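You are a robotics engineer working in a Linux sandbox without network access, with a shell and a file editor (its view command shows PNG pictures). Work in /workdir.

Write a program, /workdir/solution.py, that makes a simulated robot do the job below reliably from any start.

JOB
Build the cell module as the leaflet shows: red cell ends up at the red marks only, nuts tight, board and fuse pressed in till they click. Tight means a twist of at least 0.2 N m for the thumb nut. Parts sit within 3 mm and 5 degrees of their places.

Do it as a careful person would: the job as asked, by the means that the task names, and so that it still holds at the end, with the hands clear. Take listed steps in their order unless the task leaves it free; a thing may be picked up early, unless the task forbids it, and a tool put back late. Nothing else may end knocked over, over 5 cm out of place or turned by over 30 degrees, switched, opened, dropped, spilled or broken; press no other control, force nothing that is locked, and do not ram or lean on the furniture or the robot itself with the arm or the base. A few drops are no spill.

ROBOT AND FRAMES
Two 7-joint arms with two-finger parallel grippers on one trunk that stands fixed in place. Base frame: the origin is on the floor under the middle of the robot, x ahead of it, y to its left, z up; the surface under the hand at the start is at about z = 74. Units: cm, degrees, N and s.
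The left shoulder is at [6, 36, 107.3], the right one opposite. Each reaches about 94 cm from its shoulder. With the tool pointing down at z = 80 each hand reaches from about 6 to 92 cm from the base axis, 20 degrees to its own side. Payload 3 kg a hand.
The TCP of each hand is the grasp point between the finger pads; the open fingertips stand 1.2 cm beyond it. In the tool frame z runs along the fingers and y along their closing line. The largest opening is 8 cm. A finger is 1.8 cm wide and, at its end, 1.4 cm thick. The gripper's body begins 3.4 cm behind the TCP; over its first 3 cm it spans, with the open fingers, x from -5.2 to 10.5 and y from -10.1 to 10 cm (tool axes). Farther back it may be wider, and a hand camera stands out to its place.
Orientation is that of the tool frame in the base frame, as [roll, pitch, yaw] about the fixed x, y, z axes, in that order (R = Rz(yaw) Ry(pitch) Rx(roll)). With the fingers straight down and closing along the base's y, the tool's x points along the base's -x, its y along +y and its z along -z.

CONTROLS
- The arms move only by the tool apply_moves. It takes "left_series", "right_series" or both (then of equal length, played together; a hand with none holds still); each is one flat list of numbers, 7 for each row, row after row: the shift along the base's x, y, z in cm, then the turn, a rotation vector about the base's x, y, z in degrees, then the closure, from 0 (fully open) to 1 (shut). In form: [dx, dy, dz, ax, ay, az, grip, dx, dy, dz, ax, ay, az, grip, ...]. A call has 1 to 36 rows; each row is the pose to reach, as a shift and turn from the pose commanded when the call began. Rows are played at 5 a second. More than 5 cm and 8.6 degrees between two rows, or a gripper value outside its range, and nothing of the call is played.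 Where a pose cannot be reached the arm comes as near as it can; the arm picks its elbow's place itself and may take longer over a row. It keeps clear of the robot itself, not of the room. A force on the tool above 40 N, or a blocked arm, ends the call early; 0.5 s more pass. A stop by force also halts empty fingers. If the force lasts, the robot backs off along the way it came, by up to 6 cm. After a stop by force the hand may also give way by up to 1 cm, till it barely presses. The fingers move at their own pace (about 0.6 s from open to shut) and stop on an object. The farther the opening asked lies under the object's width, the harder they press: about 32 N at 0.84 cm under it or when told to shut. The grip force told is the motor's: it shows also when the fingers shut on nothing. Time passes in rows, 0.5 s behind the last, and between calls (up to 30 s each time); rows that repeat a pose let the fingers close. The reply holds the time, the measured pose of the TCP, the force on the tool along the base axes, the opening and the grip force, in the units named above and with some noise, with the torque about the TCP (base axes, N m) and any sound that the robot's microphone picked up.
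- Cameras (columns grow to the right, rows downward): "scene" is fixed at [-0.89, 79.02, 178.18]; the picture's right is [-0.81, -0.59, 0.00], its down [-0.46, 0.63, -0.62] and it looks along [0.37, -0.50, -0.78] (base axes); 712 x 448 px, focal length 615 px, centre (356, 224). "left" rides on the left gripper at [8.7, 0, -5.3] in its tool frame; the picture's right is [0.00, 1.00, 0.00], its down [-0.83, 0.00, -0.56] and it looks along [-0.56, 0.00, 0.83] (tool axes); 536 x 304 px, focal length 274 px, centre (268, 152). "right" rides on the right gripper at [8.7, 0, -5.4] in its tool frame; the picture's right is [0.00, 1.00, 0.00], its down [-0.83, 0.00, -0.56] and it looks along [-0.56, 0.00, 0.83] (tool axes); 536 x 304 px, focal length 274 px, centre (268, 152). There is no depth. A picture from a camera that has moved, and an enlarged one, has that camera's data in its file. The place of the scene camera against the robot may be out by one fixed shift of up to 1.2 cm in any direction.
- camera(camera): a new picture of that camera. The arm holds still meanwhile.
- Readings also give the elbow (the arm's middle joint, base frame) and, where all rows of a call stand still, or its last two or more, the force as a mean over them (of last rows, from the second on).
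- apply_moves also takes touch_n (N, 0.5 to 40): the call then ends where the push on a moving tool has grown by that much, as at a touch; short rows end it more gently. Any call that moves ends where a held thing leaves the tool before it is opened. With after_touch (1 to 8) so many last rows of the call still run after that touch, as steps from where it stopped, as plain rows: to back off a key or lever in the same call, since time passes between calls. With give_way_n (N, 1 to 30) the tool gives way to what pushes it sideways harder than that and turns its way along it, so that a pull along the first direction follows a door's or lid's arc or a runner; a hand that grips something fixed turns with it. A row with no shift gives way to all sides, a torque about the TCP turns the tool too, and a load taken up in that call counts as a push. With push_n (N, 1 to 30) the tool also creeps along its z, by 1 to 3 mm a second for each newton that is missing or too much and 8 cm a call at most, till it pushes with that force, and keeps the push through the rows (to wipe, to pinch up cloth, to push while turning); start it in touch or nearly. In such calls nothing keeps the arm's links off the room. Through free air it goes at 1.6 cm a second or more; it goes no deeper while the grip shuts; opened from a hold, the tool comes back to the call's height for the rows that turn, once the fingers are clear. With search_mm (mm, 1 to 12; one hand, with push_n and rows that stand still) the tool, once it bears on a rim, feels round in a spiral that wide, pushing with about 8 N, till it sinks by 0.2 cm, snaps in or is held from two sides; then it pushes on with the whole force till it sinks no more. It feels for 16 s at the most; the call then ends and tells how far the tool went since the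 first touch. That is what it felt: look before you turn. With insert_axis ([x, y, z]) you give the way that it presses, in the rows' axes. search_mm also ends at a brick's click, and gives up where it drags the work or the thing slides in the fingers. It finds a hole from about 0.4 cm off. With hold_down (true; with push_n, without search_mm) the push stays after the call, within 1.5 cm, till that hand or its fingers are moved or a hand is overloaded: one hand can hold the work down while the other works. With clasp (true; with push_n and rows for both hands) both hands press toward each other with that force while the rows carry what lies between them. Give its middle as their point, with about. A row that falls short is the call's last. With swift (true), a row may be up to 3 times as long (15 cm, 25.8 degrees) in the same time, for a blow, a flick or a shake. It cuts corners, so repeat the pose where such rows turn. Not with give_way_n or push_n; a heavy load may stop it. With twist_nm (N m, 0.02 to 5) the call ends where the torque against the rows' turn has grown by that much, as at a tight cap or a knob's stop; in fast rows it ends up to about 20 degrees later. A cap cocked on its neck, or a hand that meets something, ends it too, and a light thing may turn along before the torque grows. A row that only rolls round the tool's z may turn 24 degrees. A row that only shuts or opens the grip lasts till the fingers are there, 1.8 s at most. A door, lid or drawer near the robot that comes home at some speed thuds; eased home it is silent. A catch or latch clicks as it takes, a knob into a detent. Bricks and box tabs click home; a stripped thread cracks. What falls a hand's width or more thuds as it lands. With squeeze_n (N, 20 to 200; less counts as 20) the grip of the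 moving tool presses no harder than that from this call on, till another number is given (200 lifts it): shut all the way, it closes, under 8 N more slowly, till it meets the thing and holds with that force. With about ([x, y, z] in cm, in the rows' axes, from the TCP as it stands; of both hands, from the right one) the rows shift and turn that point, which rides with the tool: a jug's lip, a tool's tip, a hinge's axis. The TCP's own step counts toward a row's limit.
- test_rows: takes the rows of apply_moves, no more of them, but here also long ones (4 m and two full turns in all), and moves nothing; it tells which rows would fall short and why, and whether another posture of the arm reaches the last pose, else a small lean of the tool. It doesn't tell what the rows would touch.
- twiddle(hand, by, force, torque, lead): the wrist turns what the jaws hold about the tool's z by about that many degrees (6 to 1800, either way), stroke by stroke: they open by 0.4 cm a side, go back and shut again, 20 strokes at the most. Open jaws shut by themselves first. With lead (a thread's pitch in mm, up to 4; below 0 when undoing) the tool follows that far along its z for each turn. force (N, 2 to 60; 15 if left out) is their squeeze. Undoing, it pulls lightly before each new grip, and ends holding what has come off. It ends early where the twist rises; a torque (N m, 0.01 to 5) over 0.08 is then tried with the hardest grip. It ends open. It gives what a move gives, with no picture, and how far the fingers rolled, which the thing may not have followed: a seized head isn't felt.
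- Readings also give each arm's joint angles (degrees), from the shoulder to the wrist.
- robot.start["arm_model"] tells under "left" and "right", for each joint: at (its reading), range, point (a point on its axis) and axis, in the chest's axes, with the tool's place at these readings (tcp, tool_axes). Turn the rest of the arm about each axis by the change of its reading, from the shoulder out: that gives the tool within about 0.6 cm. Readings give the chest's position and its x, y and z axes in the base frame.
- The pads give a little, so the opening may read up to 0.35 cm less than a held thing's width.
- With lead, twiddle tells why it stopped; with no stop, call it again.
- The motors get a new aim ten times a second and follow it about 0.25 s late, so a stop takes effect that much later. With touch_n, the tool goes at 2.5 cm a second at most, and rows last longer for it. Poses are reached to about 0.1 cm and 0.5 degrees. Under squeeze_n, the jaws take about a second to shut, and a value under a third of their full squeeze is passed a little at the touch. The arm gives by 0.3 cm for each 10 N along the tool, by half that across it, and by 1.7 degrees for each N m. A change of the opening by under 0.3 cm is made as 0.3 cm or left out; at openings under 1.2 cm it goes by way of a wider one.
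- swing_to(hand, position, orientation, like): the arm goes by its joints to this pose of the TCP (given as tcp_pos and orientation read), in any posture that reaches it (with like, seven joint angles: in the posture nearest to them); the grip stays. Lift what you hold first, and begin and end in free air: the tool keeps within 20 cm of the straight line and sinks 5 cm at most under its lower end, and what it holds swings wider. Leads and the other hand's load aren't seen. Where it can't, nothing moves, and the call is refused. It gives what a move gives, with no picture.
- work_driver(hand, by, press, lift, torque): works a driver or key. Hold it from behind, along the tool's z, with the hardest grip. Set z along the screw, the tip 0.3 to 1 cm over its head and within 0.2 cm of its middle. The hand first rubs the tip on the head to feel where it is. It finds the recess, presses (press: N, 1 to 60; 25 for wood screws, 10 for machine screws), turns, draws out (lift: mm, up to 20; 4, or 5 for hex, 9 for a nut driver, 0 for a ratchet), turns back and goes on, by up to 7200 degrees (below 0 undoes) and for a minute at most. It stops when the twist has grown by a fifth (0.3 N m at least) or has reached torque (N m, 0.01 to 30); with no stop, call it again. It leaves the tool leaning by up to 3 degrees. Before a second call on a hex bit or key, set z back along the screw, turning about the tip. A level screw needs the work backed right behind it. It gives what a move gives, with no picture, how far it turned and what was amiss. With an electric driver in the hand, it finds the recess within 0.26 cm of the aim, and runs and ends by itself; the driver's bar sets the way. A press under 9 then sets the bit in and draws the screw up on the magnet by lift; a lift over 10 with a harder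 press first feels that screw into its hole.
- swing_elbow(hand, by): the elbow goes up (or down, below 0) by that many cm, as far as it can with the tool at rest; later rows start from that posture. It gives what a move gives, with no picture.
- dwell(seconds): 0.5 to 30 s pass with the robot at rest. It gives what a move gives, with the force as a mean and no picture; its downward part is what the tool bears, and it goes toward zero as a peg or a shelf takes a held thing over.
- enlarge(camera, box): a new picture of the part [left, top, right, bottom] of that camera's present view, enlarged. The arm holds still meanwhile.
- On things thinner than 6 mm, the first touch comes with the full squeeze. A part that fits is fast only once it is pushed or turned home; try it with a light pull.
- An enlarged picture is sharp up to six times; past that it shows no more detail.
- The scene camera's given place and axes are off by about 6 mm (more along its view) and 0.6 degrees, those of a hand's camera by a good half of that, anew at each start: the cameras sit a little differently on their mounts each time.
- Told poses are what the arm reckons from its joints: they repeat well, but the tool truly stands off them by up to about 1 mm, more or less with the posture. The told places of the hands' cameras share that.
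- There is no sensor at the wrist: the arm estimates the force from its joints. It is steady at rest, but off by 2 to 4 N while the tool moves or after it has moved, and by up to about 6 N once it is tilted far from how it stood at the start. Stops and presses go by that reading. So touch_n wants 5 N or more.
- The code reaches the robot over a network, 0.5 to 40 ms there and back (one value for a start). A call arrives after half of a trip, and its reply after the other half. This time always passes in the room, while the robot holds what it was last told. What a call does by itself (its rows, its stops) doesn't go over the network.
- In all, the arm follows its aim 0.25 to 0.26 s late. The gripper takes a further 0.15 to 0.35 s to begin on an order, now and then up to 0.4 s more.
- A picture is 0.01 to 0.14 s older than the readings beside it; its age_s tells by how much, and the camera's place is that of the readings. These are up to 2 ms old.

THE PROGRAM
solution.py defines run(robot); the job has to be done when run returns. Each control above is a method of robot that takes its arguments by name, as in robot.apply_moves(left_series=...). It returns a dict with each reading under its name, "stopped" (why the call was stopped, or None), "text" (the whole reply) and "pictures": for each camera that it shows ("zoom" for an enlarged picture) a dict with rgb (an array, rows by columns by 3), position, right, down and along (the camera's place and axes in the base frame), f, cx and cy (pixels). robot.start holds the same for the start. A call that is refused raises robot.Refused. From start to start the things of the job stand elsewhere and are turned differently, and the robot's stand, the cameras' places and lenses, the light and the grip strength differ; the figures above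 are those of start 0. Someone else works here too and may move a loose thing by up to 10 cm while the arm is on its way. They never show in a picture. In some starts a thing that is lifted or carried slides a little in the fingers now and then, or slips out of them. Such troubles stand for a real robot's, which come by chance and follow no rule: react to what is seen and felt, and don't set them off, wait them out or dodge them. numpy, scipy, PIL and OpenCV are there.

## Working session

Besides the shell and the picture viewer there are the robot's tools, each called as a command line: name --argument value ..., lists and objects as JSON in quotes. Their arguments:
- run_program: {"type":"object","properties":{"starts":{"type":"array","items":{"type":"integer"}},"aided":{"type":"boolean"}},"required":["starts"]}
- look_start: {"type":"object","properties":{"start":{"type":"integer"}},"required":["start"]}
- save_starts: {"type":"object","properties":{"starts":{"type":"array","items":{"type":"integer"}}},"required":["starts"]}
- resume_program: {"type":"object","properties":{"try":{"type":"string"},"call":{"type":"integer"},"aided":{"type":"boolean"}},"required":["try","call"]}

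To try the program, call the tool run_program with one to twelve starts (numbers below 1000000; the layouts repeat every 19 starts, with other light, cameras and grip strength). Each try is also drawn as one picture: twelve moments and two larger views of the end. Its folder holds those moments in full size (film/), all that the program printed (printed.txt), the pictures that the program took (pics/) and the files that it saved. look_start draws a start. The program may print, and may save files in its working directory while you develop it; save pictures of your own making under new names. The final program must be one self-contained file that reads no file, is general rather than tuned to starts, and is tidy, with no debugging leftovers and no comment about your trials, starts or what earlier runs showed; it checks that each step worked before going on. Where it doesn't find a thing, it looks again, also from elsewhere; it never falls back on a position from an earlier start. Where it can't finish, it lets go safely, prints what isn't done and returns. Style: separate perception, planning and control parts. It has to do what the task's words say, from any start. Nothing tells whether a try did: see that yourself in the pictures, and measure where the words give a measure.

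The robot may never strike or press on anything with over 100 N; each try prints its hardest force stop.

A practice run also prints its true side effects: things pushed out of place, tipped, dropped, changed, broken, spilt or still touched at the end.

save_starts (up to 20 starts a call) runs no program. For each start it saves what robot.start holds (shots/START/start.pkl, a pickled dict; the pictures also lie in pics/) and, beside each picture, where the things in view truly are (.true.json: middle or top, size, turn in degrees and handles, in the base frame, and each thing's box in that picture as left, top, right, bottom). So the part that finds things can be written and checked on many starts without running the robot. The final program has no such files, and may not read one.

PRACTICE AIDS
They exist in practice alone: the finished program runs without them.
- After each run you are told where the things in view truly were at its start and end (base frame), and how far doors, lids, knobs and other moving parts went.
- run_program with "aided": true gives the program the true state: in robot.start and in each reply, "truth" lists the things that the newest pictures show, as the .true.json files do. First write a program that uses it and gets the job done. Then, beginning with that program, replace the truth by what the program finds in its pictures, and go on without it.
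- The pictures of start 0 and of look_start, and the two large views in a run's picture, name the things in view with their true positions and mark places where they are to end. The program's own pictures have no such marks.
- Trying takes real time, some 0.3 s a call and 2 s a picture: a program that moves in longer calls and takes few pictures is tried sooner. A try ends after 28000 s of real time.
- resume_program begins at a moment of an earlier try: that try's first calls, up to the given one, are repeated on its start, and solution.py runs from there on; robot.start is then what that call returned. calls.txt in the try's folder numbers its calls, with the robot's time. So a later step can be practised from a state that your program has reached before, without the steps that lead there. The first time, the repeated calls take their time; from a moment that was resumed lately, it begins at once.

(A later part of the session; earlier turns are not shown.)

```bash
cd /workdir; wc -l src/*.py; cat src/70_job.py
```

```text
    97 src/00_head.py
   134 src/10_shapes.py
   164 src/12_parts.py
   263 src/20_vision.py
   294 src/30_survey.py
   182 src/40_scene.py
   618 src/50_plan.py
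   217 src/60_arm.py
   499 src/70_job.py
  2468 total


# ======================================================================================
# The job
# ======================================================================================

MOST_SETBACKS = 8
NUDGES = (0.0, -4.0, 2.0)  # how far ahead the views of the table are shifted when it is searched again
RUN_DOWN = 1980  # the turn that takes a nut most of the way down its stud
NUT_OPENING = WIDTHS[NUT] + 1.0
TIGHT = 0.2  # N m
MOST_STROKES, STRONG_GRIP = 36, 29.0
CLICK_FORCES = (18.0, 24.0, 30.0)
PADS = Shape(pad_prisms(), spacing=0.08)


class Job:
    def __init__(self, robot):
        self.scene = Scene()
        self.arms = [Arm(robot, side, self.scene) for side in ("left", "right")]
        self.seats, self.failed, self.just_seen, self.just_surveyed = [], [], [], False

    def use(self, arm):
        """Gets the other arm out of the way, and this one into a good posture."""
        for one in self.arms:
            if not one.parked and (one is not arm or one.is_twisted()):
                one.park()
        return arm

    def planner(self):
        return Planner(self.scene, self.arms, self.failed)

    # Looking

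    def visits(self, arm, poses):
        """Takes the arm to each of the poses in turn, but for those that it cannot go to."""
        for pose in poses:
            clear = clearance(self.scene, hand_at(pose, 8.0), most=1.0) >= 1.0 and arm.reach.strain(pose) < np.inf
            route = clear and self.use(arm).way_to(pose, arm.opening if arm.load else 8.0)
            if route:
                arm.travel(pose, 8.0, route)
                yield True

    def view_from(self, arm, poses, points=None, most=None):
        return [arm.look(points) for _ in itertools.islice(self.visits(arm, poses), most)]

    def check_surroundings(self, arm):
        """Makes sure that nothing stands under the hand that has come there since the table was last searched."""
        strange = 0.0 if self.just_surveyed else self.scene.strange_area(arm.look())
        print("  strange %.1f" % strange, end="")  #D
        if strange > 2.0:
            raise Lost("a thing that was moved")

    def overview(self, nudge):
        """Pictures of the whole table from above."""
        (near, right), (_, left) = self.scene.low, self.scene.high
        pictures = []
        for arm, end in zip(self.arms, (left, right)):
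            middle = (left + right) / 2
            spots = [(12, 0.2, 24), (12, 0.62, 24), (25, 0.62, 16)]
            poses = [view_pose(np.array([near + x + nudge + 47 * np.tan(np.radians(34 - lean)), middle + part * (end - middle), TABLE_Z]),
                               47 / np.cos(np.radians(34 - lean)), 0.0, lean) for x, part, lean in spots]
            pictures += self.view_from(arm, poses)
        return pictures

    def calibrate(self, arm):
        """Finds how the hand camera truly sits, from its own fingers and from the base while the wrist turns over it."""
        base, pictures, gauges = self.scene.base, [], []
        inward = unit((arm.reach.shoulder - base.position) * [1, 1, 0])
        spots = [base.position + 17.0 * UP + back * inward for back in range(0, 25, 4)]
        spot = next((spot for spot in spots if arm.reach.strain(tool_pose(spot)) < 1.0), spots[-1])
        easy = -arm.reach.roll(tool_pose(spot))
        for spin in (-100, 0, 100):
            for picture in self.view_from(arm, [tool_pose(spot, easy + spin)], outline(base)):
                pictures.append(picture)
                gauges.append((arm.look(), Body(PADS, arm.pose)))
                gauges[-1][0].riders.clear()
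        share = self.scene.fit_mount(arm.mount, pictures, gauges)
        print("calibrated", arm.side, len(pictures), "%.2f" % share, np.array([agreement([p], [b]) for p, b in gauges]), offset_from(np.eye(4), arm.mount.pose), base.position, np.array([yaw_of(base.pose), tilt_of(base.pose)]))  #D
        if len(pictures) < 2 or share < 0.65:
            raise Lost("the base")

    def get_to_know(self, nudge):
        """Finds the table, and on it the base, calibrates the hand cameras and finds everything else."""
        first = []
        for arm in self.arms:
            arm.parked = True
        for arm in self.arms:
            arm.travel(view_pose(np.array([52.0, 0.7 * arm.reach.shoulder[1], TABLE_Z]), 54.0, 0.0, 22.0), 8.0)
            first.append(arm.look())
        self.scene.set_table(*Finder(first).find_table())
        pictures = self.overview(nudge)
        self.scene.read_frame(pictures)
        for arm in self.arms[::-1]:
            self.calibrate(arm)
        self.scene.read(pictures)
        self.seats = assembly_order(self.scene.base, self.arms[0].reach.shoulder)

    def survey(self, nudge):
        self.scene.read(self.overview(nudge), [arm.load for arm in self.arms if arm.load])
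        self.just_seen, self.just_surveyed = [], True

    def find_again(self, arm, thing, pick):
        """Takes a close look at a loose thing and its surroundings; at one that has fallen, from more sides."""
        yaw, outward = swing_and_yaw(pick)[1], heading(thing.position - arm.reach.shoulder)
        others = [view_pose(thing.position, away, yaw + spin, 8.0) for away in (22.0, 32.0) for spin in (0, 45, -45, 90, -90)]
        from_afar = [view_pose(thing.position, away, outward + spin, -15.0) for away in (24.0, 32.0) for spin in (-20, 20)]
        if not any(self.visits(arm, [above(tool_pose(pick[:3, 3], yaw), 8.0), *others, *from_afar])):
            raise Lost(f"a view of the {thing.kind.name}")
        self.check_surroundings(arm)
        pictures = [arm.look(outline(thing), margin=1.0)]
        if is_lying(thing) or thing.astray:
            poses = [view_pose(thing.position, 24.0, yaw + spin, lean) for spin, lean in ((-20, -8.0), (20, 32.0))]
            pictures += self.view_from(arm, poses + from_afar[::-1], outline(thing), most=2)
        before = thing.pose  #D
        share = fit(pictures, {thing: resting_doubt(thing, 0.4)}, self.scene.things(), reach=0.6, rounds=8)
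        finder = self.scene.finder(pictures, thing)
        found = finder.best_near(thing, 1.0, 15.0) if share < 0.6 and len(pictures) > 1 else finder.best_flip(thing, 1.02)
        thing.pose = found.pose
        keep_on_table(thing)
        print("  look", thing.kind.name, len(pictures), "share %.2f" % share, thing.position - before[:3, 3], thing.position, "%.0f" % tilt_of(thing.pose), np.array(finder.ratios))  #D
        if found is not thing and len(pictures) == 1:
            thing.astray = True
        elif max(share, agreement(pictures, [thing], self.scene.things())) > 0.35:
            self.just_seen.append(thing)
        else:
            raise Lost(f"the {thing.kind.name}")

    def check_hold(self, arm):
        """Measures how the load sits in the fingers, between which it may have slid or swung. Tells whether that worked."""
        load = arm.load
        for widely, margin, enough in ((False, 0.5, 0.55), (True, 2.0, 0.42)):
            picture = arm.look(outline(load), margin)
            picture.riders.pop()
            share = self.scene.fit_held(picture, load, arm.pose, widely)
            print("  hold %.2f" % share, (inverse(arm.pose) @ load.pose)[:3, 3] - arm.hold[:3, 3], rotation_between(arm.hold, inverse(arm.pose) @ load.pose))  #D
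            if share > enough:
                arm.hold = inverse(arm.pose) @ load.pose
                return True
            load.pose = arm.pose @ arm.hold
        return False

    def check_place(self, holder, pictures):
        """Measures where the module, the clamp bar on it or the fuse stand is."""
        scene, target, parts = self.scene, holder, [holder]
        if holder is scene.base:
            target, parts = Thing(scene.module_kind(vague=[CELL]), holder.pose), [holder, *scene.mounted]
        spreads = doubt(holder.pose, [0.2, 0.2, 0.04, 0.05, 0.05, 0.5])
        before = holder.pose  #D
        share = fit(pictures, {target: spreads}, scene.things(*parts), reach=0.4, rounds=8)
        print("  place", holder.kind.name, len(pictures), "%.2f" % share, offset_from(before, target.pose))  #D
        if share < 0.45:
            raise Lost(f"the {holder.kind.name}")
        holder.pose = target.pose
        if holder is not scene.stand:
            scene.keep_together(holder)

    def side_views(self, arm=None):
        """Two pictures of the module from its long side that faces the robot."""
        base = self.scene.base
        arm = arm or min(self.arms, key=lambda one: length(one.reach.shoulder - base.position))
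        across = wrap(2 * heading(base.pose[:3, 1])) / 2
        poses = [view_pose(base.position + 6 * UP, 24.0, across + spin, 8.0) for spin in (-25, 25, 0, -50, 50)]
        return self.view_from(arm, poses, outline(base), most=2)

    def inspect(self, thing, pictures):
        """Measures how a mounted part sits. Tells whether it is in its seat, else takes it for loose."""
        scene, spreads = self.scene, {}
        if len(pictures) > 1:
            spreads = {part: doubt(part.pose, [0.1, 0.1, 0.05, 0.3, 0.3, 0.5])
                       for part in [scene.base, *scene.mounted] if part.kind is not CELL}
        spreads[thing] = doubt(thing.pose, [0.15, 0.15, 0.1 + thing.seat.catch / 3, 1.0, 1.0, 1.0])
        fit(pictures, spreads, scene.things(), reach=0.4, rounds=8)
< truncated lines 226-244 >
...y_to(first, move.opening(), then=others):
                    return move
        raise Lost(f"a way to take the {seat.kind.name}")

    def still_holds(self, move):
        """Looks closely at the thing of a move, and tells whether the move suits what is seen."""
        thing, before = move.thing, move.thing.pose
        if move.arm.load or thing in self.just_seen:
            return True
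        self.find_again(move.arm, thing, move.pick)
        return (isinstance(move, Move) and length(rotation_between(before, thing.pose)) < 20 and move.grip.suits(thing)
                and clearance(self.scene, hand_at(move.grip.on(thing.pose), move.opening()), thing) > 0)

    def shove(self, move):
        """Pushes a thing along gently."""
        arm = move.arm
        arm.travel(above(move.pick, move.fingers), move.fingers)
        arm.descend(raised(move.pick, 3.0))
        if not arm.creep(move.pick, 0.35):
            arm.creep(move.place, 0.35, TOUCH + 2)
            arm.follow([shift(*0.4 * unit(move.pick[:3, 3] - move.place[:3, 3])) @ arm.pose])
        print("  shoved", move.fingers, move.pick[:3, 3], move.place[:3, 3], arm.pose[:3, 3])  #D
        raise Lost(f"the {move.thing.kind.name}, which had to be pushed free")

    def take(self, move):
        arm, thing, grip = move.arm, move.thing, move.grip
        pick = grip.on(thing.pose)
        hand = hand_at(pick, grip.opening())
        arm.travel(above(pick, grip.opening()), grip.opening())
        arm.descend(raised(pick, outline(thing)[:, 2].max() + 0.5 - lowest(hand)))
        if arm.creep(pick, 0.35) and arm.pose[2, 3] - pick[2, 3] > 0.25:
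            raise Lost(f"the room round the {thing.kind.name}")
        arm.set_opening(0.0)
        print("  gripped", arm.side, arm.opening, np.round(grip[0], 1), grip[1], np.round(np.array(grip[2:], float), 1), (arm.pose[:3, 3] - pick[:3, 3]))  #D
        if not grip.is_met_by(arm.opening):
            arm.set_opening(grip.opening())
            raise Lost(f"the {thing.kind.name}")
        arm.load, arm.grip, arm.hold = thing, grip, held_pose(thing, grip, arm.pose)
        self.scene.loose.remove(thing)
        arm.follow([raised(arm.pose, 1.5)])

    def let_go(self, arm):
        """Opens the fingers as far as there is room, and lifts the hand."""
        arm.load = None
        wider = [min(8.0, arm.grip.width + more) for more in (2.0, 1.0)]
        arm.set_opening(next((opening for opening in wider if clearance(self.scene, hand_at(arm.pose, opening)) > 0.3
                              and lowest(hand_at(arm.pose, opening)) > TABLE_Z + 0.05), arm.grip.width + RELEASE))
        arm.follow([raised(arm.pose, 1.5), above(arm.pose, arm.opening)])

    def hover(self, arm, place):
        """Takes the load over its place, or a little beside that if it stands out better there."""
        pose = above(place, arm.opening, arm.carried())
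        if not any(self.visits(arm, before_plain_ground(self.scene, pose, arm.carried()))):
            arm.travel(pose)

    def put_down(self, arm, goal, near):
        """Sets the load down on a free spot of the table."""
        def place(height=0.0):
            return off_table(raised(tool_for(arm.load.kind, goal, arm.hold, near), height), arm.grip.width)

        self.hover(arm, place())
        seen = self.check_hold(arm)
        if seen:
            self.check_surroundings(arm)
        arm.descend(place(1.0 if seen else 4.0))
        arm.creep(place(-0.1), 0.12)
        print("  put down", bool(arm.reply["stopped"]), arm.pose[2, 3] - place()[2, 3])  #D
        thing = arm.load
        self.let_go(arm)
        thing.pose, thing.astray = goal, not seen
        self.scene.loose.append(thing)

    def hand_over(self, giver, place, pick):
        """Holds the load out, and has the other hand take it from its other side."""
        taker, thing = pick.arm, giver.load
        giver.travel(place)
        self.check_hold(giver)
        pose = thing.pose @ inverse(pick.hold)
        taker.travel(pose @ shift(z=-10.0), pick.grip.width + HANDING_ROOM)
        if not taker.creep(pose, 0.4):
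            taker.set_opening(0.0)
        print("  taken over", taker.opening, pick.grip.width, taker.reply["left_wrist_force"], taker.reply["right_wrist_force"])  #D
        leaving = giver if pick.grip.is_met_by(taker.opening) else taker
        if leaving is giver:
            giver.load, thing.astray = None, True
            taker.load, taker.grip, taker.hold = thing, pick.grip, pick.hold
        leaving.set_opening(leaving.opening + HANDING_ROOM)
        leaving.follow([leaving.pose @ shift(z=-10.0)])
        leaving.park()
        if leaving is taker:
            raise Lost(f"the {thing.kind.name} in the other hand")
        taker.travel(above(tool_pose(taker.pose[:3, 3], -taker.reach.roll(tool_pose(taker.pose[:3, 3]))), taker.opening, taker.carried()))

    def line_up(self, arm, seat, near):
        """Brings the load just over its seat, by close looks at both. Gives the hand's pose with the load home."""
        def place():
            return tool_for(seat.kind, seat.pose(self.scene), arm.hold, near)

        holder = seat.holder(self.scene)
        if seat.kind is CELL:
            self.hover(arm, place())
            self.check_place(holder, [arm.look(outline(holder))])
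        else:
            over = raised(above(place(), arm.opening, arm.carried()), 3.0)
            across = holder.pose[:3, 1] * (12.0 if seat.support is BASE else 6.0)
            poses = [shift(*part * across) @ over for part in (-1, 1, -0.5, 0.5)] + [over, raised(over, -3.0)]
            self.check_place(holder, self.view_from(arm, poses, outline(holder), most=2))
            self.hover(arm, place())
        if not self.check_hold(arm):
            raise Lost(f"the {seat.kind.name} in the fingers")
        if clearance(self.scene, hand_at(place(), arm.opening)) < -0.1:
            raise Lost(f"the room for the fingers, in which the {seat.kind.name} has slid")
        arm.descend(raised(place(), seat.entry + 0.6))
        if seat.kind is CELL:
            spot = seat.pose(self.scene)[:3, 3]
            self.check_place(holder, [arm.look(spot + list(itertools.product((-5, 5), (-5, 5), (-3,))))])
        arm.follow([raised(place(), seat.entry + 0.3)])
        return place()

    def lower_in(self, arm, seat, home):
        """Lowers the load into its seat, and feels for the way in if it bears on a rim."""
        def height():
            return arm.pose[2, 3] - home[2, 3] - seat.catch

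        arm.clicked = False
        if not arm.creep(raised(home, seat.entry - 0.3), 0.1):
            arm.creep(raised(home, -0.2), 0.15)
        print("  seat", bool(arm.reply["stopped"]), "%.2f" % (arm.pose[2, 3] - home[2, 3]), arm.reply[arm.side + "_wrist_force"], arm.pose[:2, 3] - home[:2, 3])  #D
        if height() > 0.4:
            arm.push([10.0], search_mm=3.0)
            print("  felt", "%.2f" % (arm.pose[2, 3] - home[2, 3]), arm.reply[arm.side + "_wrist_force"], arm.pose[:2, 3] - home[:2, 3])  #D
        if not arm.clicked and (abs(height()) > 0.4 or length(arm.pose[:2, 3] - home[:2, 3]) > 0.55):
            raise Lost(f"the seat of the {seat.name}")

    def run_down(self, arm, seat):
        """Takes a fresh, centred grip on the nut that rests on its stud, and turns it most of the way down."""
        arm.load = None
        arm.set_opening(NUT_OPENING)
        resting = raised(seat.pose(self.scene), seat.catch)
        arm.follow([tool_pose(apply(resting, NUT_GRIP), swing_and_yaw(arm.pose)[1])])
        arm.screw(RUN_DOWN)

    def deliver(self, move):
        arm, thing, seat = move.arm, move.thing, move.seat
        if isinstance(move.goal, Pick):
            return self.hand_over(arm, move.place, move.goal)
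        if not seat:
            return self.put_down(arm, move.goal, move.place)
        self.lower_in(arm, seat, self.line_up(arm, seat, move.place))
        if seat.kind is NUT:
            self.run_down(arm, seat)
        elif seat.catch:
            arm.push(CLICK_FORCES)
            thing.fast = arm.clicked
        self.let_go(arm)
        if seat is IN_STAND:
            thing.pose = seat.pose(self.scene)
            self.scene.loose.append(thing)
            return
        self.scene.mount(thing, seat)
        if not thing.fast:
            self.confirm(thing, [arm.look(outline(thing))] if seat.kind is CELL else self.side_views(arm))

    def advance(self, seat, start_over):
        """Makes one move toward filling the seat."""
        move = self.first_feasible(seat, start_over)
        self.failed.append(move)
        if self.still_holds(move):
            if isinstance(move, Shove):
                self.shove(move)
            if not move.arm.load:
                self.take(move)
            self.deliver(move)
            self.just_seen, self.just_surveyed = [], False
        self.failed.pop()

    # Making things fast

    def reach_for(self, thing, opening):
        """Brings a hand to a mounted part, with room for its wrist to turn either way. Gives the arm."""
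        picks = self.planner().picks(thing, fastening_grips(thing))
        for _, arm, grip, pose, _ in sorted(picks, key=lambda pick: pick.cost + abs(pick.arm.reach.roll(pick.pose)) / 60)[:6]:
            if self.use(arm).way_to(above(pose, 8.0), 8.0, then=[pose]):
                self.check_place(self.scene.mounted_of(BAR)[0], self.side_views(arm))
                arm.travel(above(grip.on(thing.pose), opening), opening)
                arm.descend(grip.on(thing.pose))
                return arm
        raise Lost(f"a way to the {thing.seat.name}")

    def tighten(self, nut):
        """Turns a nut on until it withstands the twist that counts as tight, and then gives it some more.
        A weak grip slips soon after that twist; then the bar is pressed down, so that the nut turns further."""
        nut.pose = raised(nut.pose, nut.seat.pose(self.scene)[2, 3] - nut.position[2])
        self.scene.note_places()
        arm = self.reach_for(nut, NUT_OPENING)
        middle, firm = arm.pose, 0
        for _ in range(MOST_STROKES):
            force, resisted = arm.wring(middle, 80, twist_nm=0.9 * TIGHT)
            firm += resisted
            if firm == 2:
                for _ in range(2):
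                    arm.wring(middle, 40, twist_nm=1.6 * TIGHT)
                if force < STRONG_GRIP:
                    arm.wring(middle, 80, push_n=15.0)
                return arm.withdraw()
        raise Lost(f"the {nut.seat.name}, which does not get tight")

    def press(self, thing):
        """Presses a part that has not clicked yet home with the shut fingers."""
        arm = self.reach_for(thing, 0.0)
        arm.clicked = False
        arm.creep(raised(arm.pose, -1.0), 0.15)
        arm.push(CLICK_FORCES)
        arm.withdraw()
        thing.fast = arm.clicked
        if not thing.fast:
            raise Lost(f"the {thing.seat.name}, which does not click")

    def fasten(self, seat):
        """Makes the parts of the seat's step fast. Each nut lifts the bar's other end, so they are tightened in turn."""
        parts = self.scene.mounted_of(seat.kind)
        if seat.kind is not NUT:
            return self.press(*parts)
        for nut in (parts[1], parts[0], parts[1]):
            self.tighten(nut)
        for nut in parts:
            nut.fast = True

    # The whole

    def recover(self, setbacks):
        """Lifts the hands clear, lets things come to rest and looks at the whole table anew."""
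        for arm in self.arms:
            arm.withdraw()
        for arm in self.arms:
            if setbacks % 3 == 0:
                arm.park()
        self.arms[0].call("dwell", seconds=2.0)
        self.survey(NUDGES[(setbacks - 1) % len(NUDGES)])
        for seat in self.scene.empty(self.seats):
            for thing in [thing for thing in self.scene.loose if thing.kind is seat.kind and seat.is_open(self.scene)]:
                if np.less(seat.errors(self.scene, thing), (0.6, 10.0)).all():
                    self.scene.loose.remove(thing)
                    self.scene.mount(thing, seat)
                    self.inspect(thing, self.side_views())
        for thing in self.scene.lying_on_top():
            self.confirm(thing, self.side_views())

    def work_left(self):
        return unfinished(self.scene, self.seats)

    def build(self):
        """Works through the seats in their order, and gives up after too many setbacks or steps without progress."""
        setbacks, steps, in_doubt = 0, 0, False
        while (not self.seats or self.work_left()) and setbacks < MOST_SETBACKS and steps < 5 * MOST_SETBACKS:
            before, steps = self.work_left(), steps + 1
            try:
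                if not self.seats:
                    self.get_to_know(NUDGES[setbacks % len(NUDGES)])
                elif in_doubt:
                    self.recover(setbacks)
                elif self.scene.empty(before[:1]):
                    self.advance(before[0], start_over=setbacks > 1)
                else:
                    self.fasten(before[0])
                in_doubt = False
            except Lost as lost:
                print(f"Looking again for {lost}.")
                setbacks, in_doubt = setbacks + 1, True
            if not in_doubt and (not before or len(self.work_left()) < len(before)):
                setbacks, steps = 0, 0

    def review(self):
        """Takes a last look at the parts on the clamp bar."""
        pictures = self.side_views()
        for thing in [thing for thing in self.scene.mounted if thing.seat.support is BAR]:
            self.inspect(thing, pictures)

    def lay_down(self, arm):
        """Gets rid of a load gently, on the first free spot of the table that the hand can get over."""
        over = above(arm.pose, arm.opening, arm.carried())
        spots = self.planner().free_spots(arm.load, 4.0, 20)
        if not any(self.visits(arm, [shift(*(spot - arm.load.position[:2])) @ over for spot in spots])):
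            raise Lost(f"a free spot for the {arm.load.kind.name}")
        arm.creep(raised(arm.pose, TABLE_Z - lowest(arm.load)), 0.3)
        self.let_go(arm)

    def leave(self):
        """Empties the hands and takes them clear of everything."""
        for step, arm in itertools.product((self.lay_down, Arm.withdraw, Arm.park), self.arms):
            try:
                if arm.load or step != self.lay_down:
                    step(arm)
            except Lost as lost:
                print(f"Could not find {lost}.")


def run(robot):
    job = Job(robot)
    try:
        job.build()
        if job.seats and not job.work_left():
            job.review()
    except Exception as error:  # whatever it is, the hands have to be emptied and taken clear
        print(f"Stopped early: {error!r}")
    job.leave()
    left = [seat.name for seat in job.work_left()] if job.seats else ["everything"]
    print(f"Not done: {', '.join(left)}." if left else "The module is built.")
```

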